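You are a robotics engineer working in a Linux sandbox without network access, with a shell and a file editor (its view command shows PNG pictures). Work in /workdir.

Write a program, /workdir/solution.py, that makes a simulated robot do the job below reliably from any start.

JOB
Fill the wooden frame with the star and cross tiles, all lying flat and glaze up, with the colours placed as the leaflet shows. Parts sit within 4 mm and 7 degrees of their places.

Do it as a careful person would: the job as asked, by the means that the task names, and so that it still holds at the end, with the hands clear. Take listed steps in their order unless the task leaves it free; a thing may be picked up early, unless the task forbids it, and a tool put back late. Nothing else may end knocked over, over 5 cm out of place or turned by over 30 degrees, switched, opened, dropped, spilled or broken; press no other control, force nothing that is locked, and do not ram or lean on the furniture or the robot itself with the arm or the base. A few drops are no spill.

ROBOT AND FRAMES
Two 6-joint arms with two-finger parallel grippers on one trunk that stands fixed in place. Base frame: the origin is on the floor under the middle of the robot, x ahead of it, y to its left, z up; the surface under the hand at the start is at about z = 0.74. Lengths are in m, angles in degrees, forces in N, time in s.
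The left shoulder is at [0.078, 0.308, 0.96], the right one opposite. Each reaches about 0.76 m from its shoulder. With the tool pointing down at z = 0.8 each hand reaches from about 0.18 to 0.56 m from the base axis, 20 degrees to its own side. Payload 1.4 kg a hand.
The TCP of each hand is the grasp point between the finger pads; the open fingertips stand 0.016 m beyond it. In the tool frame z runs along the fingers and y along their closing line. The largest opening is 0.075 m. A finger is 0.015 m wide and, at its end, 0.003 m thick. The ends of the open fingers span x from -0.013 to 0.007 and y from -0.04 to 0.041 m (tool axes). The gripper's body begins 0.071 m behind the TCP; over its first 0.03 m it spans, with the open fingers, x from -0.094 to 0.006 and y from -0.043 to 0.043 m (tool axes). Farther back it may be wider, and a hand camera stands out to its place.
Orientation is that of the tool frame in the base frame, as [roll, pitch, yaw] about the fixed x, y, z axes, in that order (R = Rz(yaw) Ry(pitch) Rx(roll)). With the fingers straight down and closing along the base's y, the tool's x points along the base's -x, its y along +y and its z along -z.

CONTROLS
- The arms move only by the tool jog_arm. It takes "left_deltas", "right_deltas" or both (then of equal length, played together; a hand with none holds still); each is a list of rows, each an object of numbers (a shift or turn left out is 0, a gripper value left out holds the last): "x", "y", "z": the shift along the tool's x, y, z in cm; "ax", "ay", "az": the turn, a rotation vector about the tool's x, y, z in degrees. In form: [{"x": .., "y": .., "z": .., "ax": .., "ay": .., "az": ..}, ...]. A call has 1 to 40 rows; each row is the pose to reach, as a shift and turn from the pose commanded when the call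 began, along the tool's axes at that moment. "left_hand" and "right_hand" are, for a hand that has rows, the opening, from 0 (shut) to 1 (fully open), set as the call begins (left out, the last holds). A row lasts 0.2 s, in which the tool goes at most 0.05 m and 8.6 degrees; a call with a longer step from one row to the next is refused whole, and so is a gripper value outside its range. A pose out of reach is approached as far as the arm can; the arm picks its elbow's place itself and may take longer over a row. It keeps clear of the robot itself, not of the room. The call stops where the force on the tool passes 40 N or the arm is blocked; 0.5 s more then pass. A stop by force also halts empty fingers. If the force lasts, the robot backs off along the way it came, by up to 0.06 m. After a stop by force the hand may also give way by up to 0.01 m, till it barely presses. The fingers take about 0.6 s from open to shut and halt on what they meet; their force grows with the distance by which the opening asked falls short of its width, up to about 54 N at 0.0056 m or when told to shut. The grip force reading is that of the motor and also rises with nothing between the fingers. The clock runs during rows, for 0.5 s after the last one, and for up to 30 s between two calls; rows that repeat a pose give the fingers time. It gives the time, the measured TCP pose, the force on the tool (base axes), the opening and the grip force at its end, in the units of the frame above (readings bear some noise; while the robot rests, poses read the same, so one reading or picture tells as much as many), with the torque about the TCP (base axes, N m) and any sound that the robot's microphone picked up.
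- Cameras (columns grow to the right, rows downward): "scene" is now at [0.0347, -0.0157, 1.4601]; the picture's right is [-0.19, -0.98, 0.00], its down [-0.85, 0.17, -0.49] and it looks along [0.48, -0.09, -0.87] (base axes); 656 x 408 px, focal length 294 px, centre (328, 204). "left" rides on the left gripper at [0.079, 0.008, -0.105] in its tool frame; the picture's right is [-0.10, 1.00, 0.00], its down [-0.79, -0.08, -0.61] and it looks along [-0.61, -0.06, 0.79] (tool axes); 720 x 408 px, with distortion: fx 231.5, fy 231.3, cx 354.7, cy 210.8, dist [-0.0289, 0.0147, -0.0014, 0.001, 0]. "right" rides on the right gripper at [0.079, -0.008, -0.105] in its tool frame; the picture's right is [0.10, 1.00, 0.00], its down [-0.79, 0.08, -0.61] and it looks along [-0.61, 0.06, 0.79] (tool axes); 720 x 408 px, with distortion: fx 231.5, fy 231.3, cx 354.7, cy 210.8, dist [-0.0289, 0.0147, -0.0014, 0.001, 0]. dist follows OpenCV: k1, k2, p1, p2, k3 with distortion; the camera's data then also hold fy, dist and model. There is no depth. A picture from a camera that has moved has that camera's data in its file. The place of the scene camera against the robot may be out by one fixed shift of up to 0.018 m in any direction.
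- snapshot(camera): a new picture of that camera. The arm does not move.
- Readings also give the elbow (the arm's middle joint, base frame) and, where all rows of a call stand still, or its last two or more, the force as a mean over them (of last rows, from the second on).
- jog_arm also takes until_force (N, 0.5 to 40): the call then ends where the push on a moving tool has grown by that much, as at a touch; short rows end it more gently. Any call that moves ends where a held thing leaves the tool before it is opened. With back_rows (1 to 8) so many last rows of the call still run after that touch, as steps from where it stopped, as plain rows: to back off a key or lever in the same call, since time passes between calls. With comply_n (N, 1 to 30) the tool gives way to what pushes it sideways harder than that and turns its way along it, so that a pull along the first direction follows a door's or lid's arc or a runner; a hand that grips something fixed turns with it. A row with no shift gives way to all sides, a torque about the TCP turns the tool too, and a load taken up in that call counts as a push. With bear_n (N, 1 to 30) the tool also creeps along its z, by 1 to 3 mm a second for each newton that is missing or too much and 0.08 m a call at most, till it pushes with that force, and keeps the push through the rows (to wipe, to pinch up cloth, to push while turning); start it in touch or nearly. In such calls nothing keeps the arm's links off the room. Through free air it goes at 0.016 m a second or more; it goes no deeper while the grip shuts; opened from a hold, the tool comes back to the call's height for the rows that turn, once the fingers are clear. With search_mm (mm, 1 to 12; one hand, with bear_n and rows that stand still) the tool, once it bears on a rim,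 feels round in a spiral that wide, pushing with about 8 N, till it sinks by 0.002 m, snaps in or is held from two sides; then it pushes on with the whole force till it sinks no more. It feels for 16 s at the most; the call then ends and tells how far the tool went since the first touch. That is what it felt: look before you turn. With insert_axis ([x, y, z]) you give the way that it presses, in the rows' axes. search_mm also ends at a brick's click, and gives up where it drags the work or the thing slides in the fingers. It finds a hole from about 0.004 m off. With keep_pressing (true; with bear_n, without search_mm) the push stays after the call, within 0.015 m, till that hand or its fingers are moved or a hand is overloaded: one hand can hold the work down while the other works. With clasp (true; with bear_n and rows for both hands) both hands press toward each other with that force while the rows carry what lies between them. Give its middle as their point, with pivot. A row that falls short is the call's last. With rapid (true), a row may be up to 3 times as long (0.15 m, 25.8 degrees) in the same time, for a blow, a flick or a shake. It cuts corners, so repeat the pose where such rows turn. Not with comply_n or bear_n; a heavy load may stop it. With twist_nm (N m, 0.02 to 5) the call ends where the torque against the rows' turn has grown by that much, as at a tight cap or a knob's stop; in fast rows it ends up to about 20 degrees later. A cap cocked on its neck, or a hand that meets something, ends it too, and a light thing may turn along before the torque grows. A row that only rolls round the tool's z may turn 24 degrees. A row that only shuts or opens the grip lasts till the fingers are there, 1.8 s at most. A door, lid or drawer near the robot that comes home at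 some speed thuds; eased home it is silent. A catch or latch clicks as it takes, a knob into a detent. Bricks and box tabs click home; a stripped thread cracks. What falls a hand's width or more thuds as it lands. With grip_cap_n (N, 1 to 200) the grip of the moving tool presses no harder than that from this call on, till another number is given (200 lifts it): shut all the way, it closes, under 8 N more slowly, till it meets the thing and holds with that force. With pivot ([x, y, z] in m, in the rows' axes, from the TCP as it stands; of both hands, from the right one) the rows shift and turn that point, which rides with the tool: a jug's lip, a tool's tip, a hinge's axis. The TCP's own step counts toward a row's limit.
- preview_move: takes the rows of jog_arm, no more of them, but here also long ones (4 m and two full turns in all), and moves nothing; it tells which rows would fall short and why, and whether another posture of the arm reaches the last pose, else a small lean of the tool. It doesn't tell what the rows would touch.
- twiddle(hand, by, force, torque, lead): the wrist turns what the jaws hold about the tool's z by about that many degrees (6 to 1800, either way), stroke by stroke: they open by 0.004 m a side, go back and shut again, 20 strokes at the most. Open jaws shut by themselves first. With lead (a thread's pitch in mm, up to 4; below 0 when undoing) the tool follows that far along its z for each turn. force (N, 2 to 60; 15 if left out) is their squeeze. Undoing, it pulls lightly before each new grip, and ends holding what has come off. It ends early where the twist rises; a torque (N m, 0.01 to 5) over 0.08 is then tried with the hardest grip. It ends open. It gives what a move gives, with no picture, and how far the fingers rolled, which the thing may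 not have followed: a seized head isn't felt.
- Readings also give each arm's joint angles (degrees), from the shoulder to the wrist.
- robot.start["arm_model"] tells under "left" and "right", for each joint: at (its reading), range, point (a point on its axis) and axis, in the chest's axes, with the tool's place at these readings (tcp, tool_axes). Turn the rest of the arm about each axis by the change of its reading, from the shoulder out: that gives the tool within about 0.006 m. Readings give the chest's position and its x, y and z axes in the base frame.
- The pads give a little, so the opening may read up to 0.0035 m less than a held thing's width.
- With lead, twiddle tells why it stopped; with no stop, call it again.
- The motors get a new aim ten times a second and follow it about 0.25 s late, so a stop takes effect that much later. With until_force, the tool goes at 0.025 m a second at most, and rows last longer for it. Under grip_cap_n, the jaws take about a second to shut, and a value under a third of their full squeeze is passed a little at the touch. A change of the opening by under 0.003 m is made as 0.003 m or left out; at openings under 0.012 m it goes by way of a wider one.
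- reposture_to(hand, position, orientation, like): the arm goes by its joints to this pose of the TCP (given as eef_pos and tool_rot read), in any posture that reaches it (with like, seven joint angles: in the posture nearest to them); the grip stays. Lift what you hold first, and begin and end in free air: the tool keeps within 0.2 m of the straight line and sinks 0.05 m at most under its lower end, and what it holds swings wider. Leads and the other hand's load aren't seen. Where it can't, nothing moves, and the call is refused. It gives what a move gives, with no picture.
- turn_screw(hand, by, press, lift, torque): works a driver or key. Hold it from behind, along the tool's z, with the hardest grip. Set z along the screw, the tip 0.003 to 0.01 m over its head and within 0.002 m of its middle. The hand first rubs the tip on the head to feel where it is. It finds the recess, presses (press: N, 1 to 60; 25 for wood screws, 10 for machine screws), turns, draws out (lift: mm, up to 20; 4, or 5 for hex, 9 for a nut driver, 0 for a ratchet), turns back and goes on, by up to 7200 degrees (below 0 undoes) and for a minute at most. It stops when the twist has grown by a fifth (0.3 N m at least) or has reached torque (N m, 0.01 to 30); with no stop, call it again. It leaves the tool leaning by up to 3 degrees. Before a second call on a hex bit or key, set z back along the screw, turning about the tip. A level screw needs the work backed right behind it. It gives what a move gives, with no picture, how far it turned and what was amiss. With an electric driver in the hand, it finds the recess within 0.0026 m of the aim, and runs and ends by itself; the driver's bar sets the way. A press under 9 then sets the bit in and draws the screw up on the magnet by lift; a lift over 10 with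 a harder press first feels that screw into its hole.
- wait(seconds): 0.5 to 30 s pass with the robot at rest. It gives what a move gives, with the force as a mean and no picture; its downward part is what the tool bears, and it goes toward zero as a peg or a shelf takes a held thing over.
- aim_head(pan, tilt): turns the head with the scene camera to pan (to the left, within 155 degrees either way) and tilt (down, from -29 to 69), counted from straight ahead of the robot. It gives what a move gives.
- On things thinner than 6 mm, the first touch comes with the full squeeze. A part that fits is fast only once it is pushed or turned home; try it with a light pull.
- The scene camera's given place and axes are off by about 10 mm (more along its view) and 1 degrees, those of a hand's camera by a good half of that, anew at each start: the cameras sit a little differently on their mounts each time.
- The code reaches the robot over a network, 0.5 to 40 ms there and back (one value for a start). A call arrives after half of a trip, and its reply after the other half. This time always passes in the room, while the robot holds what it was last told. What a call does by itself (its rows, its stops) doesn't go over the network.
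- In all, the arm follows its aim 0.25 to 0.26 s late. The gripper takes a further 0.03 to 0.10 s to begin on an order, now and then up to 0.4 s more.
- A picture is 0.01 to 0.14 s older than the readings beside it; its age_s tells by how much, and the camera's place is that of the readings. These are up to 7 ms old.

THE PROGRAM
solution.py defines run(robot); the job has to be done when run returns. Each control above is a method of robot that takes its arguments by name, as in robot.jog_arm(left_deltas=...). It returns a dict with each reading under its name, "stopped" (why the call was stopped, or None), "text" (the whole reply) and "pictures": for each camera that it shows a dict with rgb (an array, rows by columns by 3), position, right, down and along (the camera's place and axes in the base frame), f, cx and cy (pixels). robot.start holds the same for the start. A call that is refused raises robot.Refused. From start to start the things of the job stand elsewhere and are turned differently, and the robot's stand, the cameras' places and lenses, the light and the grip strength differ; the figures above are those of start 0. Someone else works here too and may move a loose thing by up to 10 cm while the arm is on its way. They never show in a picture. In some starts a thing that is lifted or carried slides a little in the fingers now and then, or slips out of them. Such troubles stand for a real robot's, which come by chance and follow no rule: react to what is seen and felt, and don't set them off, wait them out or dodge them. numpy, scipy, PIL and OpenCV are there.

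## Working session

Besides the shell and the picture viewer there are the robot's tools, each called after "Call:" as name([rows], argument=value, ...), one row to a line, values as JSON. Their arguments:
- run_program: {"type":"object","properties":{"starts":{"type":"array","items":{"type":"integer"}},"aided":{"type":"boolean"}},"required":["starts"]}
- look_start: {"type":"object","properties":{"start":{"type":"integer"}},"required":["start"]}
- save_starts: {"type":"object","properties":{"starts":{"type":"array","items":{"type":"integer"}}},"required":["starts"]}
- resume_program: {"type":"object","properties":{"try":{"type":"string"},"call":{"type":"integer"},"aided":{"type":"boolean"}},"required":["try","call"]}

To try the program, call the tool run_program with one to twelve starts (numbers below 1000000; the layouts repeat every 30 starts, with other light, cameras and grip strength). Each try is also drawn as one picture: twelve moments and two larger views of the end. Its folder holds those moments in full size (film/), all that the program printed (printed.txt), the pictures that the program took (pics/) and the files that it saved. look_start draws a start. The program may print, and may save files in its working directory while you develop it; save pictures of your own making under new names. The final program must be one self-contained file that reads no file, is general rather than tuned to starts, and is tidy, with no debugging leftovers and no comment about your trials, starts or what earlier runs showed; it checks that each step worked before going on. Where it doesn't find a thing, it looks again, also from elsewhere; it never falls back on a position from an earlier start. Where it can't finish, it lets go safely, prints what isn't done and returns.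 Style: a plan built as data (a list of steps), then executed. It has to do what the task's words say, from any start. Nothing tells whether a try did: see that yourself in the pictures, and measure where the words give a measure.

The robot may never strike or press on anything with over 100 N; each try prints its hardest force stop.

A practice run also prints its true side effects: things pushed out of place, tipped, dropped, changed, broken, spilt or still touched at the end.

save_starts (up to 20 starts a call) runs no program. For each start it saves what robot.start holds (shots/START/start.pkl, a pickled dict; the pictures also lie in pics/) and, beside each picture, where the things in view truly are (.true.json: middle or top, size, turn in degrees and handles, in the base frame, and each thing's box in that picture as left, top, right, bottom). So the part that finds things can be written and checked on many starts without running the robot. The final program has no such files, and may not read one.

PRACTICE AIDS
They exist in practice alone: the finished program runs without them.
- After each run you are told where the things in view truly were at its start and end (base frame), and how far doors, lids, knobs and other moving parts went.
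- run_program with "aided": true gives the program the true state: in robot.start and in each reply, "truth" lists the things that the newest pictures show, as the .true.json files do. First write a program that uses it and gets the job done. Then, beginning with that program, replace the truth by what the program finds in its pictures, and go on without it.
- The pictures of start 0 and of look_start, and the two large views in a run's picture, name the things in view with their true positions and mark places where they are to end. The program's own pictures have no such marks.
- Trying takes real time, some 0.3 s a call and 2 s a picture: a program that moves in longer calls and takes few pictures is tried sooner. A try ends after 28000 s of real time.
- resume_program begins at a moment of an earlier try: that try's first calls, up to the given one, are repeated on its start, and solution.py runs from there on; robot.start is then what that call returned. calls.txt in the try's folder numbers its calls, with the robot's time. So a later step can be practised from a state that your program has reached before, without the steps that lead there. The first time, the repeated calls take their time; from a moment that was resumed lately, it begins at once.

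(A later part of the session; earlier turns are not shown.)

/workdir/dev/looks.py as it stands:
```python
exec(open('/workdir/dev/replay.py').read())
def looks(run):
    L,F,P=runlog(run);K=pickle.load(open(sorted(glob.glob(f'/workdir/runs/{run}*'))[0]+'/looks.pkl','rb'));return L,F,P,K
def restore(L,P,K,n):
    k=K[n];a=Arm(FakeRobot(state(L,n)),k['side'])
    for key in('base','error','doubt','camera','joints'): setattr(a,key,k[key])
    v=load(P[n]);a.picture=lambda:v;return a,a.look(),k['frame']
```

```bash
cd /workdir && sed -n 1,380p src/e_job.py
```

```text
# ---------------------------------------------------------------- the job

TRAVEL = FRAME_TOP + 35 * MM        # height of the fingertips on the way
DETOUR = 5.0                        # cost of setting a tile down and taking it anew
GOOD, POOR = 0.55, 0.38             # scores of fits
FLAT = {"star": 0.41, "cross": 0.37, "half": 0.49}      # scores that part tiles lying in their slots from those that hang
PLAY = 0.7 * MM                     # by which a laid tile may shift from one picture to the next
BESIDE = 45 * MM                    # within which a tile may lean on the frame
ATTEMPTS = 12


class Trouble(Exception):
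    """A step did not go as it should."""


def outward(arm):
    return 1 if arm.side == "left" else -1


def slot_pose(x, y, yaw):
    return planar(x * S, y * S, yaw * DEG)


def lacking(wanted, tiles):
    return Counter(entry[:2] for entry in wanted) - Counter((tile.kind, tile.colour) for tile in tiles)


class Job:
    def __init__(self, robot):
        self.robot = robot
        self.arms = tuple(Arm(robot, side) for side in SHOULDER)
        self.busy = None            # the arm that is out over the table
        self.frame = np.eye(4)
        self.home = None            # where the frame lay at first
        self.placed = None          # where it was put for the work
        self.tiles = []             # loose tiles
        self.hints = []             # places where a tile was last seen
        self.laid = []              # tiles in the frame, in its axes
        self.shape = EMPTY_FRAME
        self.held = None            # the tile in the hand, with its pose in the tool's axes
        self.hold = None            # that pose as it was taken, or after its last slide
        self.width = 0.0            # its width between the pads
        self.rest = None            # where it can be set down
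        self.setbacks = 0           # in the present step
        self.chance = np.random.default_rng(0)

    # ---- moving about

    def park(self, arm):
        """Takes a hand out to its side; where the robot's body bars the straight way, the arm swings out as it rises."""
        rest, shoulder = hand_pose(0.25, 0.46 * outward(arm), 0.93, 25 * DEG * outward(arm), 0), shift(*SHOULDER[arm.side])
        for swing in np.array([0, 10, 20]) * DEG * outward(arm):
            arm.go(shoulder @ turn("z", swing) @ inv(shoulder) @ lifted(arm.tool, max(0, 0.87 - arm.tool[2, 3])), rest, rest=0)
            if apart(arm.tool, rest) < 0.1:
                self.busy = None
                return
        raise Trouble("the arm does not get out of the way")

    def travel(self, arm, goal, opening=None):
        if self.busy is not arm:
            self.finish()
            arm.synchronise()
        self.busy = arm
        ways = [lifted(pose, max(0, TRAVEL - apply(pose, FINGERTIP)[2])) for pose in (arm.tool, goal)]
        if not arm.go(*(ways if apart(arm.tool, goal) > 0.03 else []), goal, opening=opening):
            raise Trouble("the arm was stopped on its way")

    def hover(self, arm, x, y):
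        """Takes the open hand to where its camera looks down on a place."""
        swing = np.arctan2(y - SHOULDER[arm.side][1], x - SHOULDER[arm.side][0])
        poses = [planar(x, y, yaw, 0.885) @ hand_pose(-back, 0, 0, 0, tilt * DEG) for yaw in (swing / 3, swing)
                 for back, tilt in ((-0.02, -10), (0.02, 5), (0.06, 15), (0.11, 25), (0.16, 30))]
        costs = [arm.strain(pose) + 0.3 * (k % 5) + 0.4 * (k // 5) + self.whim() for k, pose in enumerate(poses)]
        if min(costs) == np.inf:
            raise Trouble("the place cannot be looked at")
        self.travel(arm, poses[np.argmin(costs)], FULL_OPENING)

    def frame_view(self, arm):
        """A picture of the hand's camera, with its pose in the frame's axes."""
        view = arm.look()
        self.see_frame(arm, view)
        view.pose = inv(self.frame) @ view.pose
        return view

    def overview(self):
        """A picture of the whole frame from each hand; it also makes both arms agree on places."""
        views = []
        for arm in self.arms:
            self.hover(arm, *apply(self.frame, np.array([0, outward(arm) * S, 0]))[:2])
            views.append(self.frame_view(arm))
        return views

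    def glances(self, point):
        """Takes a hand's camera close to a point, each time from a new side; gives its arm."""
        yaws = []
        while True:
            options = []
            for arm, yaw, tilt in product(self.arms, np.arange(-90, 91, 15) * DEG, (0, 10 * DEG)):
                pose = planar(*point[:2], yaw, FRAME_TOP) @ hand_pose(-0.035, 0, 0.045, 0, tilt)
                novelty = min([1] + [abs(yaw - other) for other in yaws])
                options.append((arm.strain(pose) + 2 * (arm is not self.busy) - 5 * novelty - 3 * tilt + self.chance.uniform(), arm, yaw, pose))
            cost, arm, yaw, pose = min(options, key=first)
            if cost == np.inf:
                raise Trouble("the place cannot be looked at")
            yaws.append(yaw)
            self.travel(arm, pose, FULL_OPENING)
            yield arm

    def steer(self, arm, locate, stages):
        """Lowers the fingertips onto the pose that locate finds anew in each picture.

        Each stage is a height above that pose, and how near to come to it sideways and in height.
        """
        stage, heights = 0, []
        for leniency in np.linspace(1, 1.5, 20):
            goal = locate(arm.look())
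            miss = apply(arm.tool, FINGERTIP) - apply(goal, FINGERTIP)
            while np.all([norm(miss[:2]), abs(miss[2] - stages[stage][0])] < leniency * np.array(stages[stage][1:])):
                if (stage := stage + 1) == len(stages):
                    return
                heights = []
            heights.append(miss[2] - stages[stage][0])
            if stage and len(heights) > 2 and heights[-1] > max(heights[-3] - MM, 2 * stages[stage][2]):
                stage -= 1      # a finger has landed on something
            arm.nudge(lifted(goal, stages[stage][0]), FINGERTIP, 0.6 * stages[stage][2])
        raise Trouble("the fingers did not get down to their place")

    def nearer_arm(self, y):
        return min(self.arms, key=lambda arm: abs(SHOULDER[arm.side][1] - y))

    def whim(self):
        """After setbacks, other ways get their chance."""
        return self.chance.uniform(0, 1.5 * min(self.setbacks, 4))

    # ---- the frame

    def survey(self):
        """Looks over the table with the scene camera; corrects the frame's pose where that is far off."""
        self.finish()
        grid = ground_grid((0.48, 0), (0.34, 0.45), 2.5 * MM, FRAME_TOP + RIM)
        for pan, tilt in ((0, 62), (15, 55), (-15, 55), (0, 68)):
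            self.robot.aim_head(pan=pan, tilt=tilt)
            view = View(self.robot.snapshot(camera="scene")["pictures"]["scene"])
            poses = [inv(view.pose) @ level(pose, FRAME_TOP) for pose in search(view, EMPTY_FRAME.top, grid, all_yaws("frame", 3 * DEG), 8)]
            fits = [fit(view, EMPTY_FRAME.edges(pose), pose, loose(10, 10, 12, 1, 4), (5, 3, 2, 2)) for pose in poses]
            if fits and merit(found := max(fits, key=merit)) > POOR:
                break
        else:
            raise Trouble("the frame is not in sight")
        seen = view.pose @ found.pose
        swing = wrap(heading(seen) - heading(self.frame), np.pi)
        seen = planar(*seen[:2, 3], heading(self.frame) + swing, FRAME_TOP)
        if apart(seen, self.frame) > 50 * MM or abs(swing) > 8 * DEG:
            self.frame = seen
        view.pose = self.frame @ inv(seen) @ view.pose
        return Cloth(view, self.frame)

    def see_frame(self, arm, view, doubt=30 * MM, freedom=loose(4, 4, 0, 0, 2)):
        """Finds the frame, and the tiles in it, in a picture of the hand's camera.

        Where it is within doubt of its known place, the difference is put down to the arm's readings.
        """
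        def fitted(pose, own, tries):
            there = inv(view.pose) @ pose
            edges = self.shape.edges(there)
            return best_fit(view, edges, there, arm.freedom(pose, own), tries, 0.62, play_of(edges, self.laid, PLAY))

        found = fitted(self.frame, freedom, 3)
        for z in (RIM, 0):
            if merit(found) < GOOD:
                edges = self.shape.top[abs(self.shape.top[:, 2] - z) < MM]
                grid = ground_grid(self.frame[:2, 3], 0.16, 2.5 * MM, FRAME_TOP + z)
                poses = search(view, edges, grid, heading(self.frame) + np.arange(-45, 46, 3) * DEG, 5)
                found = max([found] + [fitted(level(pose, FRAME_TOP), loose(6, 6, 0, 0, 3), 3) for pose in poses], key=merit)
        if merit(found) < POOR:
            raise Trouble("the frame is not where it was")
        if merit(found) > GOOD:
            for tile, amounts in zip(self.laid, found.amounts[:-12].reshape(-1, 3)):
                tile.slide(*PLAY * amounts)
            self.update_shape()
        seen = level(arm.accept(view, found), FRAME_TOP)
        agreement = shift(*(self.frame - seen)[:2, 3] * (apart(seen, self.frame) < doubt))
        arm.base, view.pose, self.frame = agreement @ arm.base, agreement @ view.pose, agreement @ seen
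        return self.frame

    def update_shape(self):
        self.shape = Shape(frame_prisms(self.laid))

    def unlaid(self):
        return [entry for entry in LEAFLET if all(apart(slot_pose(*entry[2:]), tile.slot) > MM for tile in self.laid)]

    def near_frame(self, pose, margin):
        return (abs((inv(self.frame) @ pose)[:2, 3]) < np.array(OUTER) + margin).all()

    def pull_frame(self):
        """Pinches a wall of the frame and slides it to where both arms reach every slot."""
        goal = work_place(self.survey(), self.frame)
        grips = [(drawback + arm.strain(self.frame @ pose) + arm.strain(goal @ pose) + self.whim(), arm, pose)
                 for pose, drawback in wall_grips(self.shape) for arm in self.arms]
        cost, arm, pose = min(grips, key=first, default=(np.inf, None, None))
        if awkwardness(self.frame) > awkwardness(goal) + 3 and cost < np.inf:
            self.drag(arm, pose, goal)
        self.placed = self.frame

    def drag(self, arm, pose, goal):
        expected = self.frame
        self.travel(arm, lifted(self.frame @ pose, 60 * MM), 40 * MM)
        if apart(expected, self.see_frame(arm, arm.look())) > MM:
            raise Trouble("the frame has been moved")
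        path = drag_path(self.frame, goal)
        arm.go(lifted(self.frame @ pose, 22 * MM), pace=SLOW)
        self.steer(arm, lambda view: self.see_frame(arm, view) @ pose, [(19 * MM, 4 * MM, 8 * MM), (0, 4 * MM, 1.7 * MM)])
        arm.grip(0)
        for stop in path + path[-1:] * 2:
            if abs(arm.opening - (OUTER[0] - INNER[0])) > 5 * MM:
                raise Trouble("the frame is not in the hand")
            if apart(self.see_frame(arm, arm.look(), 0), stop) > 8 * MM:
                arm.haul(lifted(stop, -MM) @ pose)
                self.frame = level(arm.tool @ inv(pose), FRAME_TOP)
        arm.relax()
        self.let_go(arm)
        self.see_frame(arm, arm.look(), 0)

    # ---- finding tiles

    def missing(self):
        """The tiles that are neither laid nor known to lie clear of the frame."""
        return lacking(self.unlaid(), self.tiles)

    def vacant(self, tile):
        return all(norm((tile.middle - other.middle)[:2]) > 27 * MM for other in self.tiles)

    def identify(self, arm, view, kind, pose):
        """Fits a kind of tile to the picture near a pose; gives its colour and the fit, or None."""
        known = [tile.colour for tile in self.tiles if tile.kind == kind and apart(tile.pose, pose) < 20 * MM]

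        def colour_at(there):
            colour = glaze(view, kind, there)
            return known[0] if known and colour in (None, "unclear") else colour

        def fitted(colour):
            return best_fit(view, tile_shape(kind, colour).edges(there), there, arm.freedom(pose, loose(5, 5, 4, 0, 5)), 0)

        there = inv(view.pose) @ pose
        found = fitted(guess := colour_at(there) or ("unclear" if kind == "star" else "teal"))
        if (colour := colour_at(found.pose)) not in (None, guess):
            found = fitted(colour)
        return (colour, found) if colour and found.seen > 0.65 and merit(found) > (POOR if known else 0.48) else None

    def spot(self, arm, view, middle, reach, height):
        """Brings the list of loose tiles up to date with what a picture shows about a place."""
        grid, finds = ground_grid(middle, reach, 1.5 * MM, height), []
        for kind in GRIPS:
            for pose in search(view, tile_shape(kind, "white" if kind == "star" else "teal").top, grid, all_yaws(kind), 12):
                if not self.near_frame(pose, 15 * MM) and (result := self.identify(arm, view, kind, pose)):
                    colour, found = result
                    whole = kind != "half" and colour != "unclear" and found.seen > 0.9
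                    finds.append((merit(found) + 0.1 * whole, kind, colour, found))
        finds.sort(key=first, reverse=True)
        if finds and merit(finds[0][3]) > GOOD:
            arm.accept(view, finds[0][3])
        fresh = []
        for _, kind, colour, found in finds:
            pose = view.pose @ found.pose
            if all(apart(pose, other.pose) > 27 * MM for other in fresh):
                fresh.append(Tile(kind, colour, level(pose, pose[2, 3])))

        def outdated(old):
            in_sight = view.shows(view.pixels(apply(old.pose, OUTLINE[old.kind]))[None]).all()
            near = abs(old.pose[:2, 3] - middle).max() < reach - 10 * MM and norm(old.pose[:3, 3] - view.pose[:3, 3]) < 0.25
            return in_sight and near or any(apart(old.pose, tile.pose) < 30 * MM for tile in fresh)

        self.tiles = fresh + [old for old in self.tiles if not outdated(old)]

    def spot_fallen(self, view, middle, least):
        """A missing tile that leans, stands on edge or lies upside down about a place, or None."""
        grid, obstacles, finds = ground_grid(middle, 0.1, 1.5 * MM, TRAY + THICK), self.obstacles(), [(least, None)]
        for kind, colour in self.missing():
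            def vacant(pose):
                return self.vacant(Tile(kind, colour, pose)) and not self.near_frame(pose, 15 * MM)

            sought = Tile(kind, colour, shift(*middle))
            for pose in best_guesses(view, obstacles, sought, fallen(view, sought, grid, 8, vacant)):
                found = fit_among(view, obstacles, sought, pose, loose(2, 2, 2, 3, 3), WIDE[2:])
                if vacant(pose := view.pose @ found.pose) and looks_right(view, sought, pose):
                    finds.append((merit(found), replace(sought, pose=pose)))
        return max(finds, key=first)[1]

    def hunt(self, point):
        """A missing tile that lies astray about a point of the frame, or None; one that is in its slot counts as laid."""
        views, finds = [self.frame_view(arm) for arm in islice(self.glances(apply(self.frame, point)), 3)], [(0.5, None)]
        for kind, colour, *place in self.unlaid():
            tile = Tile(kind, colour, slot_pose(*place), slot_pose(*place))
            if (kind, colour) in self.missing() and norm(tile.middle - point) < 60 * MM:
                self.check(tile, views, np.inf)
        for kind, colour in self.missing():
            for score, pose in triangulate(views, self.shape, Tile(kind, colour, shift(*point))):
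                if self.vacant(tile := Tile(kind, colour, self.frame @ pose)):
                    finds.append((score, tile))
        return max(finds, key=first)[1]

    def look_about(self, x, y):
        """Looks for the missing tiles about a place; gives one that lies astray, or None."""
        if self.near_frame(shift(x, y), BESIDE):
            stray = self.hunt(apply(inv(self.frame), np.array([x, y, FRAME_TOP])))
            if stray or not self.missing():
                return stray
        arm = self.nearer_arm(y)
        self.hover(arm, x, y)
        view = arm.look()
        if apart(shift(x, y), self.frame) < 0.17:
            self.see_frame(arm, view)
        self.spot(arm, view, (x, y), 0.2, TRAY + THICK)
        if self.setbacks and (suspect := self.spot_fallen(view, (x, y), 0.45)):
            arm, middle = next(self.glances(suspect.middle)), suspect.middle[:2]
            self.spot(arm, view := arm.look(), middle, 0.14, TRAY + THICK)
            stray = self.spot_fallen(view, middle, GOOD)
            if stray and stray.kind == suspect.kind and abs(lean(stray.pose) - lean(suspect.pose)) < 25 * DEG:
                return stray
        return None

    def find_tiles(self, wanted):
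        """Looks from one place after another, the likeliest first, until all the wanted tiles lie ready."""
        x0, y0 = self.home[:2, 3]
        trays = [(np.clip(x0, 0.46, 0.56) + dx, y0 + side * dy) for dx, dy in ((-0.04, 0.3), (0.05, 0.27), (-0.07, 0.38)) for side in (1, -1)]
        inside = [apply(self.frame, np.array([x, y, 0]))[:2] for x in (1.4 * S, -1.4 * S) for y in (-2.6 * S, 0, 2.6 * S)]
        elsewhere = [(x, y) for y in (0.48, 0.3, 0.1, -0.1, -0.3, -0.48) for x in (0.3, 0.43, 0.56)[::1 if y in (0.48, 0.1, -0.3) else -1]]
        places = trays + elsewhere + inside
        while places and lacking([entry for entry in wanted if entry in self.unlaid()], self.tiles):
            if self.hints:
                places.sort(key=lambda place: norm(place - self.hints[0]))
            stray = None
            with suppress(Trouble):
                stray = self.look_about(*(self.hints or places).pop(0))
            if stray:
                self.hints.insert(0, stray.middle[:2])
                self.rescue(stray)
        self.hints = []

    def see_tile(self, arm, view, tile):
        there = inv(view.pose) @ tile.pose
        freedom = arm.freedom(tile.pose, loose(3, 3, 3, 4, 4) if tile.tipped else loose(3, 3, 1.5, 0, 4))
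        found = best_fit(view, tile_shape(tile.kind, tile.colour, tile.upset).edges(there), there, freedom, 6, 0.68)
        if merit(found) < POOR:
            self.forget(tile)
            raise Trouble("the tile is not where it was")
        pose = arm.accept(view, found)
        tile.pose = pose if tile.tipped else level(pose, pose[2, 3])
        return tile.pose

    def forget(self, tile):
        self.tiles = [other for other in self.tiles if other is not tile]
        self.hints.append(tile.middle[:2])

    def obstacles(self, besides=None):
        return Shape(frame_prisms(self.laid, self.frame) + [tile.prism(1) for tile in self.tiles if tile is not besides])

    def pickups(self, tile):
        return pickups(self.arms, tile, self.obstacles(tile))

    # ---- choosing the way of a tile

    def direct_route(self, tiles, slot):
        routes = [(np.inf, None, None, None)]
        for tile in tiles:
            for grasp in self.pickups(tile):
                cost, turned = insertion(grasp, tile.kind, self.frame, slot)
                routes.append((grasp.cost + cost + self.whim(), tile, grasp, turned))
        return min(routes, key=first)

    def bare_places(self):
        """Poses in which a tile can lie on bare cloth, with room for the fingers."""
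        cloth = self.survey()
        places = ground_grid((0.42, 0), (0.16, 0.48), 0.04, TABLE + THICK).reshape(-1, 3)
        places = places[cloth.room(cloth.bare, places) > 65 * MM]
        return [planar(x, y, yaw, z) for x, y, z in places for yaw in np.arange(0, 6.2, 30 * DEG)]

    def detour(self, tiles, slot):
```

```bash
cd /workdir && sed -n 381,760p src/e_job.py
```

```text
        """The best way to set a tile down on bare cloth, so that a good grip takes it from there into its slot."""
        rests, kind = self.bare_places(), tiles[0].kind
        firsts = [(tile, grasp) for tile in tiles for grasp in self.pickups(tile)]
        firsts = sorted(firsts, key=lambda option: option[1].cost + self.whim())[:16]
        lasts = [(grasp.cost + insertion(grasp, kind, self.frame, slot)[0], grasp) for grasp in all_grasps(self.arms, kind) if grasp.tilt < 22 * DEG]
        lasts = sorted(lasts, key=first)[:24]
        routes = [(np.inf, None, None, None)]
        for rest in rests if firsts else ():
            options = [(grasp.cost + grasp.arm.strain(rest @ grasp.landing @ grasp.pose), tile, grasp) for tile, grasp in firsts]
            cost, tile, grasp = min(options, key=first)
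            if cost < np.inf:
                cost += min(later + last.arm.strain(rest @ last.pose) for later, last in lasts)
                routes.append((cost + DETOUR + 2 * apart(rest, tile.pose), tile, grasp, rest @ grasp.landing))
        return min(routes, key=first)

    # ---- handling tiles

    def approach(self, tile, grasp):
        """Looks at a tile and its neighbours from above; gives it as seen now, and the grasp as it now fits."""
        arm = grasp.arm
        self.travel(arm, lifted(tile.pose @ grasp.pose, 55 * MM), FULL_OPENING)
        self.spot(arm, arm.look(), tile.pose[:2, 3], 0.14, np.clip(tile.pose[2, 3], TABLE + THICK, TRAY + THICK))
        for now in self.tiles:
            swing = wrap(heading(now.pose) - heading(tile.pose), SYMMETRY[tile.kind])
            if (now.kind, now.colour) == (tile.kind, tile.colour) and apart(now.pose, tile.pose) < 40 * MM and abs(swing) < 15 * DEG:
                now.pose = now.pose @ turn("z", SYMMETRY[tile.kind] * round(wrap(heading(tile.pose) - heading(now.pose)) / SYMMETRY[tile.kind]))
                for option in self.pickups(now):
                    if option.pose is grasp.pose and option.cost < 1.5 * grasp.cost + 2.5:
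                        return now, option
        self.hints.append(tile.middle[:2])
        raise Trouble("things have changed about the tile")

    def grab(self, tile, grasp, locate):
        """Brings the fingers down round a tile, whose pose locate finds in each picture, and shuts them."""
        arm = grasp.arm
        arm.go(lifted(tile.pose @ grasp.pose, GRIP_DEPTH + 8 * MM), pace=SLOW, opening=grasp.opening)
        stages = [(GRIP_DEPTH + 6 * MM, max((grasp.opening - grasp.width) / 7, 1.2 * MM), 5 * MM), (0, 1.8 * MM, 1.3 * MM)]
        self.steer(arm, lambda view: locate(arm, view, tile) @ grasp.pose, stages)
        arm.grip(0)
        self.tiles = [other for other in self.tiles if other is not tile]
        self.hold, self.width = inv(arm.tool) @ tile.pose, grasp.width
        self.held = Tile(tile.kind, tile.colour, self.hold)

    def pick(self, tile, grasp):
        arm = grasp.arm
        tile, grasp = self.approach(tile, grasp)
        self.grab(tile, grasp, self.see_tile)
        self.rest = tile.pose
        self.see_held(arm, loose(1.5, 1.5, 0.25, 0.7, 4))
        self.hold = self.held.pose
        arm.go(lifted(arm.tool, 28 * MM), pace=2 * SLOW, rest=0)

    def holding(self, arm):
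        return self.held is not None and abs(arm.opening - self.width) < 9 * MM

    def see_held(self, arm, freedom=loose(0.4, 0.4, 0.1, 0.8, 1)):
        """Finds the tile in the fingers, also where it has slid; gives the picture with the tile masked."""
        view, tile = arm.look(), self.held
        if not self.holding(arm):
            raise Trouble("the tile is not in the hand")
        there = inv(arm.camera) @ self.hold
        edges = tile_shape(tile.kind, tile.colour).edges(there)
        sliding = carried(inv(self.hold), np.diag([2.5 * MM, 0.5 * MM, 1.5 * MM, 1 * DEG, 6 * DEG, 2 * DEG]))
        found, slid = best_fit(view, edges, there, freedom, 2, 0.6), best_fit(view, edges, there, sliding, 8, 0.6)
        if slid.score > found.score + 0.12:
            found, self.hold = slid, arm.camera @ slid.pose
        if found.score < 0.25:
            raise Trouble("the tile does not sit well in the hand")
        tile.pose = arm.camera @ found.pose
        if (colour := glaze(view, tile.kind, found.pose)) not in (tile.colour, "unclear", None) and found.score > POOR:
            tile.colour = colour
            raise Trouble("the tile has another colour")
        view.cover(apply(found.pose, CORNERS[tile.kind]), 2)
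        return view

    def let_go(self, arm):
        arm.grip(min(arm.opening + 7 * MM, FULL_OPENING))
        self.held = None
        self.withdraw(arm)

    def withdraw(self, arm):
        arm.go(lifted(arm.tool, 16 * MM), pace=SLOW, rest=0)
        arm.go(lifted(arm.tool, 35 * MM), opening=FULL_OPENING)

    def set_on_edge(self, arm, rest):
        """Stands the held tile on the cloth; a finger that lies on its glaze then pushes it over onto its foot."""
        goal = rest @ inv(self.held.pose)
        self.hints.insert(0, rest[:2, 3])
        arm.go(lifted(arm.tool, 50 * MM), lifted(goal, 60 * MM))
        arm.go(lifted(goal, -4 * MM), pace=SLOW, learn=False)
        arm.relax()
        arm.grip(self.width + 24 * MM)
        if self.width == THICK:
            strokes = [shift(*-along * MM * rest[:2, 2], up * MM) @ arm.tool for along, up in ((11, 0), (21, 9), (66, 12))]
            arm.go(*strokes, pace=CREEP, learn=False)
        self.let_go(arm)

    def set_down(self, arm, rest):
        if lean(rest) > UPSET:
            return self.set_on_edge(arm, rest)
        self.travel(arm, lifted(rest, 25 * MM) @ inv(self.held.pose))
        with suppress(Trouble):
            self.see_held(arm)
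        arm.go(lifted(rest, -2 * MM) @ inv(self.held.pose), pace=SLOW, learn=False)
        self.tiles.append(replace(self.held, pose=rest))
        self.let_go(arm)

    def place_held(self, arm, place):
        """Looks how high the held tile is above a place in the frame, and how far beside it."""
        self.see_frame(arm, self.see_held(arm))
        off = inv(self.frame @ place) @ arm.tool @ self.held.pose
        return off[2, 3], sideways(off, self.held.kind)

    def carry(self, arm, place, height):
        """The tool pose that has the held tile at a height above a place in the frame."""
        return self.frame @ lifted(place, height) @ inv(self.held.pose)

    def ease(self, arm, place, height, slack=MM, learn=True):
        foot = apply(self.held.pose, np.array([0, 0, 3 * MM - THICK]))
        arm.nudge(self.carry(arm, place, height), foot, slack, learn=learn)

    def lowest(self, arm, slot):
        """The height of the held tile in its slot at which the fingers are just clear of its neighbours."""
        return max(0, -headroom(self.shape, slot @ inv(self.held.pose), arm.opening + 4 * MM, 3 * MM)) + 1.3 * MM

    def correct_range(self, arm, rise):
        """Shifts the held tile along the line of sight, where pictures are least sure, so that it gets higher by rise."""
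        pose = arm.tool @ self.held.pose
        sight = (pose - arm.tool @ arm.camera)[:3, 3]
        self.hold = self.held.pose = inv(arm.tool) @ shift(*sight * np.clip(rise, -4 * MM, 4 * MM) / sight[2]) @ pose

    def enter(self, arm, slot):
        """Lines the held tile up over the gap that its neighbours leave, and lowers it into that."""
        for _ in range(3):
            if arm.strain(self.carry(arm, slot, 0)) == np.inf:
                raise Trouble("the slot is out of reach")
            self.travel(arm, self.carry(arm, slot, THICK + 25 * MM))
            if self.place_held(arm, slot)[1] < 30 * MM:
                break
        place, stalls, poked = shift(*leeway(self.shape, self.held.kind, slot)) @ slot, 0, None
        arm.go(self.carry(arm, place, THICK + 7 * MM), pace=SLOW)
        for attempt in range(24):
            height, miss = self.place_held(arm, place)
            lowest = self.lowest(arm, slot)
            if height < max(THICK - 5 * MM, min(lowest + 1.5 * MM, THICK - 2.5 * MM)):
                return
            if stalled := poked is not None and poked - height < 0.8 * MM:
                self.correct_range(arm, THICK - height)
                stalls += 1
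            dither = 0.7 * MM * min(max(stalls - 1, 0), 3) * turn("z", 2.4 * stalls)[:3, 0]
            place = shift(*leeway(self.shape, self.held.kind, slot) + dither) @ slot
            if not stalled and (poked or height < THICK + 9 * MM and miss < (1.5 + 0.05 * attempt) * MM):
                self.ease(arm, place, min(max(lowest, 7 * MM), height - 9 * MM), learn=False)
                poked = height
            else:
                self.ease(arm, place, THICK + 3.5 * MM, 1.5 * MM)
                poked = None
        raise Trouble("the tile does not go into its slot")

    def seat(self, arm, slot):
        """Takes the held tile down in its slot and up against the neighbours that lie there, and lets it go."""
        place, push = snug(slot, [slot_pose(*entry[2:]) for entry in self.unlaid()]), np.zeros(3)
        if self.held.kind == "half" and self.lowest(arm, slot) > 5 * MM:
            place = slot @ shift(1.1 * MM)      # its foot stays above the wall, and must not land on that
        for attempt in range(6):
            now = inv(self.frame) @ arm.tool @ self.held.pose
            lowest, short = self.lowest(arm, slot), (place - now)[:3, 3] * [1, 1, 0]
            intrusion = (slot - now)[:3, 3] @ (place - slot)[:3, 3] / MM
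            low = now[2, 3] < max(lowest + 1.5 * MM, 6 * MM)
            if low and sideways(inv(place) @ now, self.held.kind) < (1.5 + 0.25 * attempt) * MM and intrusion <= 0.2 * attempt * MM:
                break
            self.ease(arm, shift(*push) @ place, max(lowest, 3 * MM), 0.7 * MM, learn=False)
            height, miss = self.place_held(arm, slot)
            stuck = apart(inv(self.frame) @ arm.tool @ self.held.pose, now) < 0.5 * MM
            push = (push + short) * stuck
        else:
            if height > lowest + 5 * MM or miss > 3.5 * MM:
                raise Trouble("the tile does not go down in its slot")
        tile = replace(self.held, pose=inv(self.frame) @ arm.tool @ self.held.pose, slot=slot)
        tile.slide()
        self.let_go(arm)
        return tile

    def check(self, tile, views, enough=0.12):
        """Whether the pictures show a tile flat in its slot; only then does it count as laid."""
        self.laid = [other for other in self.laid if other is not tile]
        self.update_shape()
        evidence = 0.0
        for view in islice(views, 5):
            found = seated(view, self.shape, tile)
            if found.seen > 0.7:
                glazed = glaze(view, tile.kind, found.pose) in (tile.colour, "unclear")
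                evidence += merit(found) - FLAT[tile.kind] - 0.15 * (not glazed)
                if merit(found) > GOOD:
                    tile.pose = view.pose @ found.pose
            if abs(evidence) > enough:
                break
        if evidence > 0:
            tile.slide()
            self.laid.append(tile)
            self.update_shape()
        return evidence > 0

    def confirm(self, tile, views):
        """Checks a tile in the given pictures, and in closer ones while these leave doubt."""
        point = apply(self.frame, tile.middle)
        hints, self.hints = self.hints, [point[:2]] + self.hints
        if not self.check(tile, chain(views, map(self.frame_view, self.glances(point)))):
            raise Trouble("the tile does not lie flat")
        self.hints = hints

    # ---- setting things right

    def shove(self, point, way):
        """Sets the fingertips on a point of a tile on the frame, and rubs it in a direction."""
        hands = [(arm, hand_pose(*apply(self.frame, point), yaw * DEG, tilt))
                 for arm, yaw, tilt in product(self.arms, range(-60, 61, 15), TILTS[:5])]
        cost, arm, hand = min(((arm.strain(hand) + lean(hand @ DOWN), arm, hand) for arm, hand in hands), key=first)
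        if cost == np.inf:
            raise Trouble("the tile is out of reach")
        self.travel(arm, lifted(hand, 30 * MM), 8 * MM)
        hand, way = inv(self.frame) @ hand, way * [1, 1, 0] * 10 * MM / max(norm(way[:2]), 0.1 * MM)
        self.steer(arm, lambda view: self.see_frame(arm, view) @ hand, [(8 * MM, 3 * MM, 3 * MM)])
        strokes = [np.zeros(3), *(apply(turn("z", angle * DEG), way) for angle in (0, 50, -50, 0))]
        arm.go(*(self.frame @ shift(x, y, -4 * MM - point[2] / 3) @ hand for x, y, _ in strokes), pace=CREEP, learn=False)
        self.withdraw(arm)

    def make_room(self, slot):
        """Shoves the laid tiles that have crept into an empty slot back out of it."""
        for tile in self.laid:
            away = tile.slot[:3, 3] - slot[:3, 3]
            crept = (apply(tile.slot, OUTLINE[tile.kind]) - apply(tile.pose, OUTLINE[tile.kind])) @ away / norm(away)
            if norm(away) < 1.5 * S and crept.max() > 1.2 * MM:
                self.shove(tile.middle, away)

    def rescue(self, tile):
        """Takes a tile that lies on the frame, leans on something or has fallen over to bare cloth."""
        place, framed = inv(self.frame) @ tile.pose, self.near_frame(tile.pose, BESIDE)
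        slots = [slot_pose(*entry[2:]) for entry in self.unlaid() if entry[:2] == (tile.kind, tile.colour)]
        slot = min(slots, key=lambda slot: apart(slot, place))
        cost, _, grasp, self.rest = self.detour([tile], slot)
        if tile.upset and cost == np.inf:
            raise Trouble("a fallen tile cannot be taken")
        if not tile.upset and (cost == np.inf or framed and self.setbacks % 4 == 3):
            top, foot = apply(place, MIDDLE[tile.kind] - [(0, 0, 0), (0, 0, 2.5 * THICK)])
            self.shove(top, apply(slot, MIDDLE[tile.kind]) - foot)
            raise Trouble("a tile lies astray")

        def locate(arm, view, tile):
            tile.pose = self.see_frame(arm, view) @ place if framed else self.see_tile(arm, view, tile)
            return tile.pose

        arm = grasp.arm
        self.travel(arm, lifted(tile.pose @ grasp.pose, 55 * MM), FULL_OPENING)
        locate(arm, arm.look(), tile)
        self.grab(tile, grasp, locate)
        arm.go(lifted(arm.tool, 28 * MM), pace=SLOW, rest=0)
        if not self.holding(arm):
            raise Trouble("the tile is not in the hand")
        self.set_down(arm, self.rest)
        if tile.upset:
            raise Trouble("a tile had fallen over, and has been turned")

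    def recover(self):
        """Gets the hand empty and clear after a setback."""
        if arm := self.busy:
            arm.relax()
            if self.holding(arm):
                arm.go(lifted(arm.tool, 25 * MM), pace=SLOW, rest=0)
                return self.set_down(arm, self.rest)
            if self.held:
                self.hints.insert(0, arm.tool[:2, 3])
            self.let_go(arm)

    # ---- the steps of the plan

    def get_ready(self):
        for arm in self.arms:
            self.park(arm)
        self.survey()
        self.home = self.frame
        for arm, doubt in zip(self.arms, (0, 30 * MM)):
            self.hover(arm, self.frame[0, 3] - 0.03, self.frame[1, 3] + 0.1 * outward(arm))
            if not arm.calibrate():
                raise Trouble("the fingers are not seen well")
            self.see_frame(arm, arm.look(), doubt, loose(20, 20, 0, 0, 1))

    def take_stock(self):
        self.overview()
        self.find_tiles(LEAFLET)

    def lay(self, *entry):
        slot = slot_pose(*entry[2:])
        if entry in self.unlaid() and (self.setbacks > 2 or apart(self.placed, self.frame) > 50 * MM):
            self.pull_frame()
        self.find_tiles(LEAFLET if self.setbacks else [entry])
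        if entry not in self.unlaid():
            return
        if self.setbacks > 1:
            self.make_room(slot)
        for detours in range(3):
            tiles = [tile for tile in self.tiles if (tile.kind, tile.colour) == entry[:2]]
            if not tiles:
                raise Trouble("no such tile is found")
            cost, tile, grasp, turned = self.direct_route(tiles, slot)
            if cost > DETOUR + 4 + 1.5 * self.setbacks + 3 * detours and (detour := self.detour(tiles, slot))[0] < cost:
                self.pick(*detour[1:3])
                self.set_down(self.busy, detour[3])
            elif cost < np.inf:
                break
        else:
            raise Trouble("the tile cannot be taken to its slot")
        self.pick(tile, grasp)
        self.enter(self.busy, turned)
        self.confirm(self.seat(self.busy, turned), map(self.frame_view, [self.busy]))

    def inspect(self):
        """Looks at all the tiles in the frame once more; those that are amiss are laid anew."""
        for entry in self.unlaid():
            self.lay(*entry)
        views = self.overview()
        for tile in list(self.laid):
            self.confirm(tile, views)

    def finish(self):
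        if self.busy:
            self.park(self.busy)

    def persist(self, step, arguments):
        """Tries a step again and again; tells whether it worked."""
        for self.setbacks in range(ATTEMPTS):
            try:
                if self.setbacks:
                    self.recover()
                step(self, *arguments)
                return True
            except (Trouble, self.robot.Refused) as trouble:
                print(f"Setback in {step.__name__}{arguments}: {trouble}")
        return False


# Kind, colour, lattice point and heading of each tile, in the leaflet's order; x points away from the robot, y to the left.
LEAFLET = [("half", "teal", 2, 1, 180), ("half", "teal", 2, -1, 180), ("half", "teal", 0, 3, -90),
           ("star", "yellow", 1, 2, 0), ("star", "white", 1, 0, 0), ("star", "blue", 1, -2, 0),
           ("half", "teal", 0, -3, 90), ("cross", "teal", 0, 1, 0), ("cross", "teal", 0, -1, 0),
           ("star", "blue", -1, 2, 0), ("star", "white", -1, 0, 0), ("star", "yellow", -1, -2, 0),
           ("half", "teal", -2, 1, 0), ("half", "teal", -2, -1, 0)]

PLAN = [(Job.get_ready, ()), (Job.pull_frame, ()), (Job.take_stock, ()),
        *((Job.lay, tile) for tile in LEAFLET),
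        (Job.inspect, ()), (Job.finish, ())]


def run(robot):
    job = Job(robot)
    for step, arguments in PLAN:
        if not job.persist(step, arguments):
            job.persist(Job.recover, ())
            job.persist(Job.finish, ())
            print(f"Not done: stopped at {step.__name__}{arguments}; tiles not laid: {job.unlaid()}")
            return
```

```bash
cd /workdir && cp -r src dev/src_v9 && cat dev/x8.py dev/x7.py dev/debug.py && cat dev/odd.py | head -40 && ls runs | tr '\n' ' ' | head -c 3000; df -h . | tail -1
```

```text
# ---- test of righting: tiles are first stood on edge or turned over, then sought and righted
_inj=np.random.default_rng();_todo=['half','cross','star'];_inj.shuffle(_todo)
def _upset(s,kind):
    global pickups
    tiles=[t for t in s.tiles if t.kind==kind];_p=pickups
    def mine(arms,tile,obstacles):
        fake=replace(tile,pose=tile.pose@FLIP)
        for g in _p(arms,fake,obstacles):
            pose=FLIP@g.pose;landing=g.landing@inv(FLIP)
            if abs(landing[2,2])<.5 and (kind!='half' or abs(pose[0,1])<.5): yield replace(g,pose=pose,landing=landing)
    def mine(arms,tile,obstacles):
        for arm,(place,width,_,steepest),(tilt,later) in product(arms,GRIPS[kind],[(43,-49),(43,-38),(-36,44)]):
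            if steepest<30*DEG: continue
            pose=lifted(place,-3*MM)@grip_pose(tilt*DEG);landing=grounded(kind,hand_pose(0,0,0,0,later*DEG)@inv(pose));op=min(width+14*MM,FULL_OPENING)
            cost=arm.strain(tile.pose@pose)+apply(landing,MIDDLE[kind])[2]/(3*MM)
            if cost<np.inf and min(headroom(obstacles,tile.pose@pose,gap,2*MM) for gap in (op,width+3*MM))>0: yield Grasp(arm,pose,tilt*DEG,width,op,cost,landing)
    pickups=mine
    try: cost,tile,grasp,rest=s.detour(tiles,slot_pose(*[e for e in LEAFLET if e[0]==kind][0][2:]))
    finally: pickups=_p
    if cost==np.inf: say(_N[0],'INJECT none',kind);return
    arm=grasp.arm;s.rest=rest;over=_inj.uniform()<.7;say(_N[0],'INJECT',kind,'over' if over else 'edge')
    s.travel(arm,lifted(tile.pose@grasp.pose,55*MM),FULL_OPENING);s.see_tile(arm,arm.look(),tile);s.grab(tile,grasp,s.see_tile)
    arm.go(lifted(arm.tool,28*MM),pace=SLOW,rest=0);s.set_down(arm,rest)
    if over:
        n=rest[:2,2]/norm(rest[:2,2]);c=apply(rest,MIDDLE[kind]-[0,0,THICK/2]);top=apply(rest,CORNERS[kind])[:,2].max();yaw=np.arctan2(n[1],n[0])
        hands=[hand_pose(*(c[:2]-.03*n),top-9*MM,yaw+k*np.pi/2,t*DEG) for k in range(4) for t in (0,15,30)]
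        cost,arm,h=min(((a.strain(h)+a.strain(shift(*.07*n)@h),a,h) for a in [arm] for h in hands),key=first)
        s.travel(arm,lifted(h,.05),3*MM);arm.go(h,pace=SLOW);arm.go(shift(*.07*n)@h,pace=CREEP,learn=False);s.withdraw(arm);_tr(s)
def mess(s):
    if _todo: _upset(s,_todo.pop())
def tidy(s):
    if not s.setbacks: raise Trouble('test')
    s.find_tiles(LEAFLET)
    if s.missing(): raise Trouble('still missing %s'%s.missing())
PLAN[:]=[(Job.get_ready,()),(Job.pull_frame,()),(Job.take_stock,()),*[(mess,()),(tidy,())]*3,(Job.finish,())]

# ---- test of righting: take stock as after a setback, then stop
_ts=Job.take_stock
def take_stock(s):
    if not s.setbacks: raise Trouble('test')
    _ts(s)
    if s.missing(): raise Trouble('still missing %s'%s.missing())
PLAN[:]=[(Job.get_ready,()),(take_stock,()),(Job.finish,())]


# ======== development hooks (not part of the final program)
import time as _time, pickle as _pickle, functools as _ft, os as _os, traceback as _tb
np.set_printoptions(precision=1,suppress=True,linewidth=220,floatmode='fixed')
_notes=open('notes.txt','w');_LOG=[];_FITS=[];_N=[0];_last={}
def say(*a): print(*a,file=_notes,flush=True)
def six(m): return np.asarray(m)/np.repeat([MM,DEG],3)
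def pl(p): return '(%.0f %.0f %.1f %.1f)'%(p[0,3]*1e3,p[1,3]*1e3,p[2,3]*1e3,heading(p)/DEG)
class _Rec:
    def __init__(s,robot): s.robot=robot;s.start=robot.start;s.Refused=robot.Refused;_LOG.append(('start',{},{k:v for k,v in dict(robot.start).items() if k!='pictures'}))
    def __getattr__(s,name):
        def call(**kw):
            _N[0]+=1
            try: r=getattr(s.robot,name)(**kw)
            except s.Refused as e: say(_N[0],'!!! REFUSED',name,e);_LOG.append(('refused',kw,{}));raise
            d=dict(r)
            if 'pictures' in d: d['pictures']={c:{k:v for k,v in p.items() if k!='rgb'} for c,p in d['pictures'].items()}
            _LOG.append((name,kw,d));_last.update(d)
            if d.get('stopped') or 'out of reach' in d.get('text',''): say(_N[0],'!!!',d.get('stopped'),[l for l in d['text'].split('\n') if 'reach' in l])
            extra=[l for l in d.get('text','').split('\n') if any(w in l for w in('sound','heard','thud','click','slip','left the','microphone'))]
            if extra: say(_N[0],'!!! text',extra)
            return r
        return call
def _hook(cls,name,after=None,before=None):
    f=getattr(cls,name,None)
    if f is None: return
    @_ft.wraps(f)
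    def g(s,*a,**k):
        c=before(s,*a,**k) if before else None
        try: r=f(s,*a,**k)
        except Trouble as e:
            if not getattr(e,'said',0):
                say(_N[0],'TROUBLE in',name,e,'sc %.2f'%_last['bf'].score if 'bf' in _last else '');e.said=1
                if 'bf' in _last: _keep('bad',_last['bf'])
            raise
        if after: after(s,r,c,*a,**k)
        return r
    setattr(cls,name,g)
_fit=fit
def fit(view,edges,*a,**k): r=_fit(view,edges,*a,**k);r.edges=edges;r.view=view;_last['all']=_last.get('all',[])[-60:]+[r];return r
_bf=best_fit
def best_fit(*a,**k): _last['bf']=_bf(*a,**k);_last['bfs']=_last.get('bfs',[])[-5:]+[_last['bf']];return _last['bf']
def _keep(kind,f,**more):
    arm=_last.get('arm');_FITS.append(dict(n=_last.get('shot'),kind=kind,pose=f.pose,score=f.score,edges=f.edges.astype(np.float16),**more,**(dict(side=arm.side,op=arm.opening,cam=arm.camera,tool=arm.tool) if arm else {})))
def _find(pose): return min(_last['all'],key=lambda f:abs(f.pose-pose).max())
def _pic(s,r,c): _last['arm']=s;_last['shot']=_N[0]
_hook(Arm,'picture',_pic)
def _fol(s,r,c,path,*a,**k):
    if a[0]<FAST and k.get('rest',2):
        e=apply(forward(s.side,s.joints),FINGERTIP)-apply(forward(s.side,path[-1]),FINGERTIP);cs,sn=np.cos(s.joints[0]),np.sin(s.joints[0])
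        say(_N[0],'   move',s.side[0],'%.0f'%(a[0]*1e3),'want',(path[-1]-c)/DEG,'err',(s.joints-path[-1])/DEG,'rtz',np.array([cs*e[0]+sn*e[1],cs*e[1]-sn*e[0],e[2]])*1e3,'bias',s.bias/DEG)
VERBOSE=False
_hook(Arm,'follow',_fol,lambda s,*a,**k:s.joints.copy())
_hook(Arm,'calibrate',lambda s,r,c:say(_N[0],'CALIBRATE',s.side,r,six(untwist(inv(s.given)@s.camera)),'sc %.2f'%_last['bf'].score))
def _acc(s,r,c,view,found): _last['fit']=found
_hook(Arm,'accept',_acc)
def _truth(slot,tile):
    T=_last.get('truth') or [];fr=[t for t in T if t['name']=='tile frame']
    name={'half':'half cross tile','cross':'cross tile'}.get(tile.kind,tile.colour+' star tile');ys=[t for t in T if t['name']==name]
    if not fr or not ys: return None
    f=planar(*fr[0]['centre'][:2],wrap((fr[0]['yaw']+90)*DEG,np.pi),FRAME_TOP)@slot@shift(15.9*MM*(tile.kind=='half'))
    y=min(ys,key=lambda t:norm(t['centre']-f[:3,3]));return np.r_[apply(inv(f),np.array(y['centre'])+[0,0,.0085])*1e3,y['tilt']]
def _true(slot,tile,t):
    r=_truth(slot,tile);return '' if r is None else ' %s%s'%(t,r)
def _sc(): return 'sc %.2f seen %.2f'%(_last['fit'].score,_last['fit'].seen)
def _frame(s,r,c,arm,*a,**k):
    t='';_keep('frame',_last['fit'],laid=[(t.kind,t.colour,t.pose) for t in s.laid])
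    if _last.get('slot') is not None and s.held:
        off=inv(s.frame@_last['slot'])@arm.tool@s.held.pose;t='OFF %s miss %.1f'%(six(untwist(off)),sideways(off,s.held.kind)*1e3)+_true(_last['slot'],s.held,'T')
    say(_N[0],' frame',pl(s.frame),'b(%.0f %.0f)'%tuple(arm.base[:2,3]*1e3),_sc(),'dq',arm.error/DEG,t)
_hook(Job,'see_frame',_frame)
def _tile(s,r,c,arm,view,tile,*a,**k):
    t='';_keep('tile',_last['fit'],tile=(tile.kind,tile.colour))
    if _last.get('grasp') is not None: t='OFF %s'%six(untwist(inv(tile.pose)@arm.tool@inv(_last['grasp'].pose)))
    say(_N[0],' tile',pl(tile.pose),_sc(),'dq',arm.error/DEG,t)
_hook(Job,'see_tile',_tile)
def _held(s,r,c,arm,*a,**k):
    f=_find(inv(arm.camera)@s.held.pose);_keep('held',f,tile=(s.held.kind,s.held.colour))
    say(_N[0],' held',six(untwist(_last['grasp'].pose@s.held.pose)),'sc %.2f seen %.2f op %.1f'%(f.score,f.seen,arm.opening*1e3),'SLID' if f is _last['bf'] else '')
_hook(Job,'see_held',_held)
def _pick(s,tile,grasp,*a,**k):
    _last['grasp']=grasp;_last['slot']=None
    say(_N[0],'GRAB',grasp.arm.side,tile.kind,tile.colour,pl(tile.pose),'tilt %.0f w %.0f op %.0f cost %.1f'%(grasp.tilt/DEG,grasp.width*1e3,grasp.opening*1e3,grasp.cost))
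_hook(Job,'grab',None,_pick)
def _ins(s,arm,slot,*a,**k): _last['slot']=slot;say(_N[0],'INSERT',pl(slot),'aside',leeway(s.shape,s.held.kind,slot)[:2]*1e3,'q',(arm.angles(s.frame@slot@inv(s.held.pose))/DEG).round().astype(int))
_hook(Job,'enter',None,_ins)
_hook(Job,'seat',None,lambda s,arm,slot:say(_N[0],'SEAT lowest %.1f'%(s.lowest(arm,slot)*1e3),'snug',(inv(slot)@snug(slot,[slot_pose(*e[2:]) for e in s.unlaid()]))[:2,3]*1e3))
_seated=seated
def seated(view,obstacles,tile):
    f=_seated(view,obstacles,tile);_last['ev'].append('%.2f%s%s'%(merit(f)-FLAT[tile.kind],'' if glaze(view,tile.kind,f.pose) in (tile.colour,'unclear') else 'n','' if f.seen>.7 else '?'))
    _FITS.append(dict(n=view.n,kind='laid',pose=f.pose,score=f.score,edges=f.edges.astype(np.float16),tile=(tile.kind,tile.colour),slot=tile.slot,cam=view.pose,true=_truth(tile.slot,tile)));return f
def _lk(s,r,c): r.n=_N[0];_LOOKS[_N[0]]=dict(base=s.base,error=s.error,doubt=s.doubt,camera=s.camera,joints=s.joints,side=s.side,frame=_last['job'].frame)
_LOOKS={};_hook(Arm,'look',_lk);_hook(Job,'park',None,lambda s,*a:_last.update(job=s))
def _chk(s,r,c,tile,views,*a):
    t=_truth(tile.slot,tile);ok=None if t is None else abs(t[2])<1.5 and t[3]<3 and norm(t[:2])<6
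    say(_N[0],' check' if r and ok is not False and len(_last['ev'])<2 or (a and not r and not ok) else 'CHECK' if not r or ok is False or len(_last['ev'])>3 else ' check',tile.kind,pl(tile.slot),r,' '.join(_last['ev']),six(untwist(inv(tile.slot)@tile.pose))[[0,1,5]],_true(tile.slot,tile,'T'),'WRONG' if ok is not None and ok!=r else '')
_hook(Job,'check',_chk,lambda s,*a:_last.update(ev=[]))
def _near(job,tile):
    T=_last.get('truth') or [];fr=[t for t in T if t['name']=='tile frame']
    name={'half':'half cross tile','cross':'cross tile'}.get(tile.kind,tile.colour+' star tile');ys=[t for t in T if t['name']==name]
    if not ys: return ''
    f=planar(*fr[0]['centre'][:2],wrap((fr[0]['yaw']+90)*DEG,np.pi),FRAME_TOP)@inv(job.frame) if fr and job.near_frame(tile.pose,BESIDE) else np.eye(4)
    c=apply(f@tile.pose,np.array([15.9*MM*(tile.kind=='half'),0,-8.5*MM]));y=min(ys,key=lambda t:norm(t['centre']-c))
    return 'err %s tilt %.0f true %.0f'%((c-y['centre'])*1e3,lean(tile.pose)/DEG,y['tilt'])
_tri=triangulate
def triangulate(views,obstacles,tile):
    r=list(_tri(views,obstacles,tile));sc,pose=max(r,key=first,default=(0,tile.pose));say(_N[0],'TRIANGULATE' if sc>.4 else ' triangulate',tile.kind,tile.colour,'%.2f'%sc,pl(pose),'lean %.0f'%(lean(pose)/DEG))
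    for v in views: _FITS.append(dict(n=v.n,kind='bad',pose=inv(v.pose)@pose,score=sc,edges=tile_shape(tile.kind,tile.colour,lean(pose)>UPSET).edges(inv(v.pose)@pose).astype(np.float16)))
    return r
_hook(Job,'look_about',None,lambda s,x,y:say(_N[0],'LOOK %.0f %.0f'%(x*1e3,y*1e3),'missing',dict(s.missing()) if len(s.missing())<3 else ''))
def _res(s,tile): say(_N[0],'RESCUE',tile.kind,tile.colour,pl(tile.pose),_near(s,tile))
_hook(Job,'rescue',None,_res)
_hook(Job,'spot',lambda s,r,c,*a,**k:say(_N[0],' spot',len(s.tiles),' '.join(t.kind[0]+t.colour[0]+pl(t.pose) for t in s.tiles)))
_hook(Job,'spot_fallen',lambda s,r,c,*a:say(_N[0],'FALLEN',r and (r.kind,r.colour,pl(r.pose),_near(s,r))))
def _tr(s,*a,**k):
    T=[(t['name'],np.round(t['centre'],3).tolist(),round(t['tilt'])) for t in _last.get('truth') or [] if 'tile' in t['name'] and t.get('tilt',0)>5];say(_N[0],'ODD',T)
_hook(Job,'set_on_edge',_tr,_tr)
_hook(Job,'shove',None,lambda s,p,w:say(_N[0],'SHOVE',p*1e3,w*1e3))
_hook(Job,'set_down',None,lambda s,arm,rest,*a,**k:say(_N[0],'SET DOWN',pl(rest)))
_hook(Job,'survey',lambda s,r,c,*a,**k:say(_N[0],'SURVEY',pl(s.frame)))
_hook(Job,'direct_route',lambda s,r,c,*a,**k:say(_N[0],'ROUTE %.1f'%r[0]))
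_hook(Job,'detour',lambda s,r,c,*a,**k:say(_N[0],'DETOUR %.1f'%r[0]))
for _n in ('travel','approach','pull_frame','drag','find_tiles','recover','lay','steer','confirm','hunt','pick','get_ready','inspect'): _hook(Job,_n)
_wp=work_place
def work_place(*a): r=_wp(*a);say(_N[0],'WORK PLACE',pl(r));return r
_run=run
def run(robot):
    t=_time.time()
    try: _run(_Rec(robot))
    except Exception: say(_tb.format_exc());raise
    finally:
        say('END real time %.0f'%(_time.time()-t),'clock',_last.get('clock'),'calls',_N[0]);_pickle.dump((_LOG,_FITS),open('log.pkl','wb'));_pickle.dump(_LOOKS,open('looks.pkl','wb'))
exec(open('/workdir/dev/looks.py').read())
from multiprocessing import Pool
def all_cases():
    C=[]
    for run in ('026_start16','026_start13','028_start82','029_start82','030_start0','030_start1','030_start2','030_start3')+tuple(os.environ.get('MORE','').split()):
        L,F,P=runlog(run);used=[];pos=[];neg=[]
        ns=[int(l.split()[0]) for l in open(glob.glob('/workdir/runs/'+run)[0]+'/notes.txt') if ' spot ' in l]
        for n in ns:
            if n not in P: continue
            d=json.load(open(P[n].replace('.png','.json')));eye=np.array(d['position']);v=load(P[n]);hit=None
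            for t in L[n][2].get('truth') or []:
                if 'tile' in t['name'] and t.get('tilt',0)>80:
                    px=v.pixels(np.array([t['centre']]))[0]
                    if norm(eye-t['centre'])<.31 and 60<px[0]<660 and 30<px[1]<330: hit=t
            key=np.r_[eye,hit['centre'] if hit else [0,0,0]]
            if all(norm(key-u)>.02 for u in used): used.append(key);(pos if hit else neg).append((run,n,hit))
        C+=pos[:8]+(neg[-40:] if run in('030_start0','030_start2') else neg[-6:])
    return C
_c={}
def scene(run,n):
    if run not in _c:
        _c.clear();_c[run]=looks(run) if run>'027' else (*runlog(run),None)
    L,F,P,K=_c[run]
    if K: arm,v,fr=restore(L,P,K,n)
    else:
        arm,v=arm_at(L,F,P,n);t=[t for d in L[:n+1] for t in d[2].get('truth') or [] if t['name']=='tile frame'][-1];fr=planar(*t['centre'][:2],wrap((t['yaw']+90)*DEG,np.pi),FRAME_TOP)
    j=job_for(arm,fr);aim=apply(arm.tool,FINGERTIP)[:2];j.spot(arm,v,aim,.2,TRAY+THICK);return j,arm,v,aim
if __name__=='__main__' and sys.argv[0].endswith('odd.py'):
    C=all_cases();pickle.dump(C,open('/workdir/dev/odd.pkl','wb'));print(len(C),Counter((r,h and (h['name'],round(h['tilt'],-1))) for r,n,h in C))
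002_start1 004_start4 005_start15 005_start4 006_start29 007_start4 008_start1 009_start1 010_start1 011_start23 012_start23 013_start1 014_start1 015_start1 016_start1 017_start1 018_start1 019_start1 020_start1 021_start1 022_start23 022_start4 023_start17 023_start24 023_start4 024_start10 024_start13 024_start23 024_start24 024_start5 024_start7 025_start0 025_start2 025_start3 025_start7 025_start8 025_start9 026_start13 026_start16 026_start2 026_start23 026_start28 026_start7 027_start30 027_start33 027_start36 027_start39 027_start41 027_start42 027_start44 027_start45 027_start47 027_start48 027_start49 027_start50 028_start61 028_start62 028_start63 028_start64 028_start65 028_start67 028_start68 028_start70 028_start73 028_start76 028_start81 028_start82 029_start82 030_start0 030_start1 030_start2 030_start3 031_start0 032_start0 033_start0 034_start0 035_start2 035_start4 035_start5 035_start6 035_start7 035_start8 036_start2 /dev/vda        252G  8.7G   73G  11% /
```

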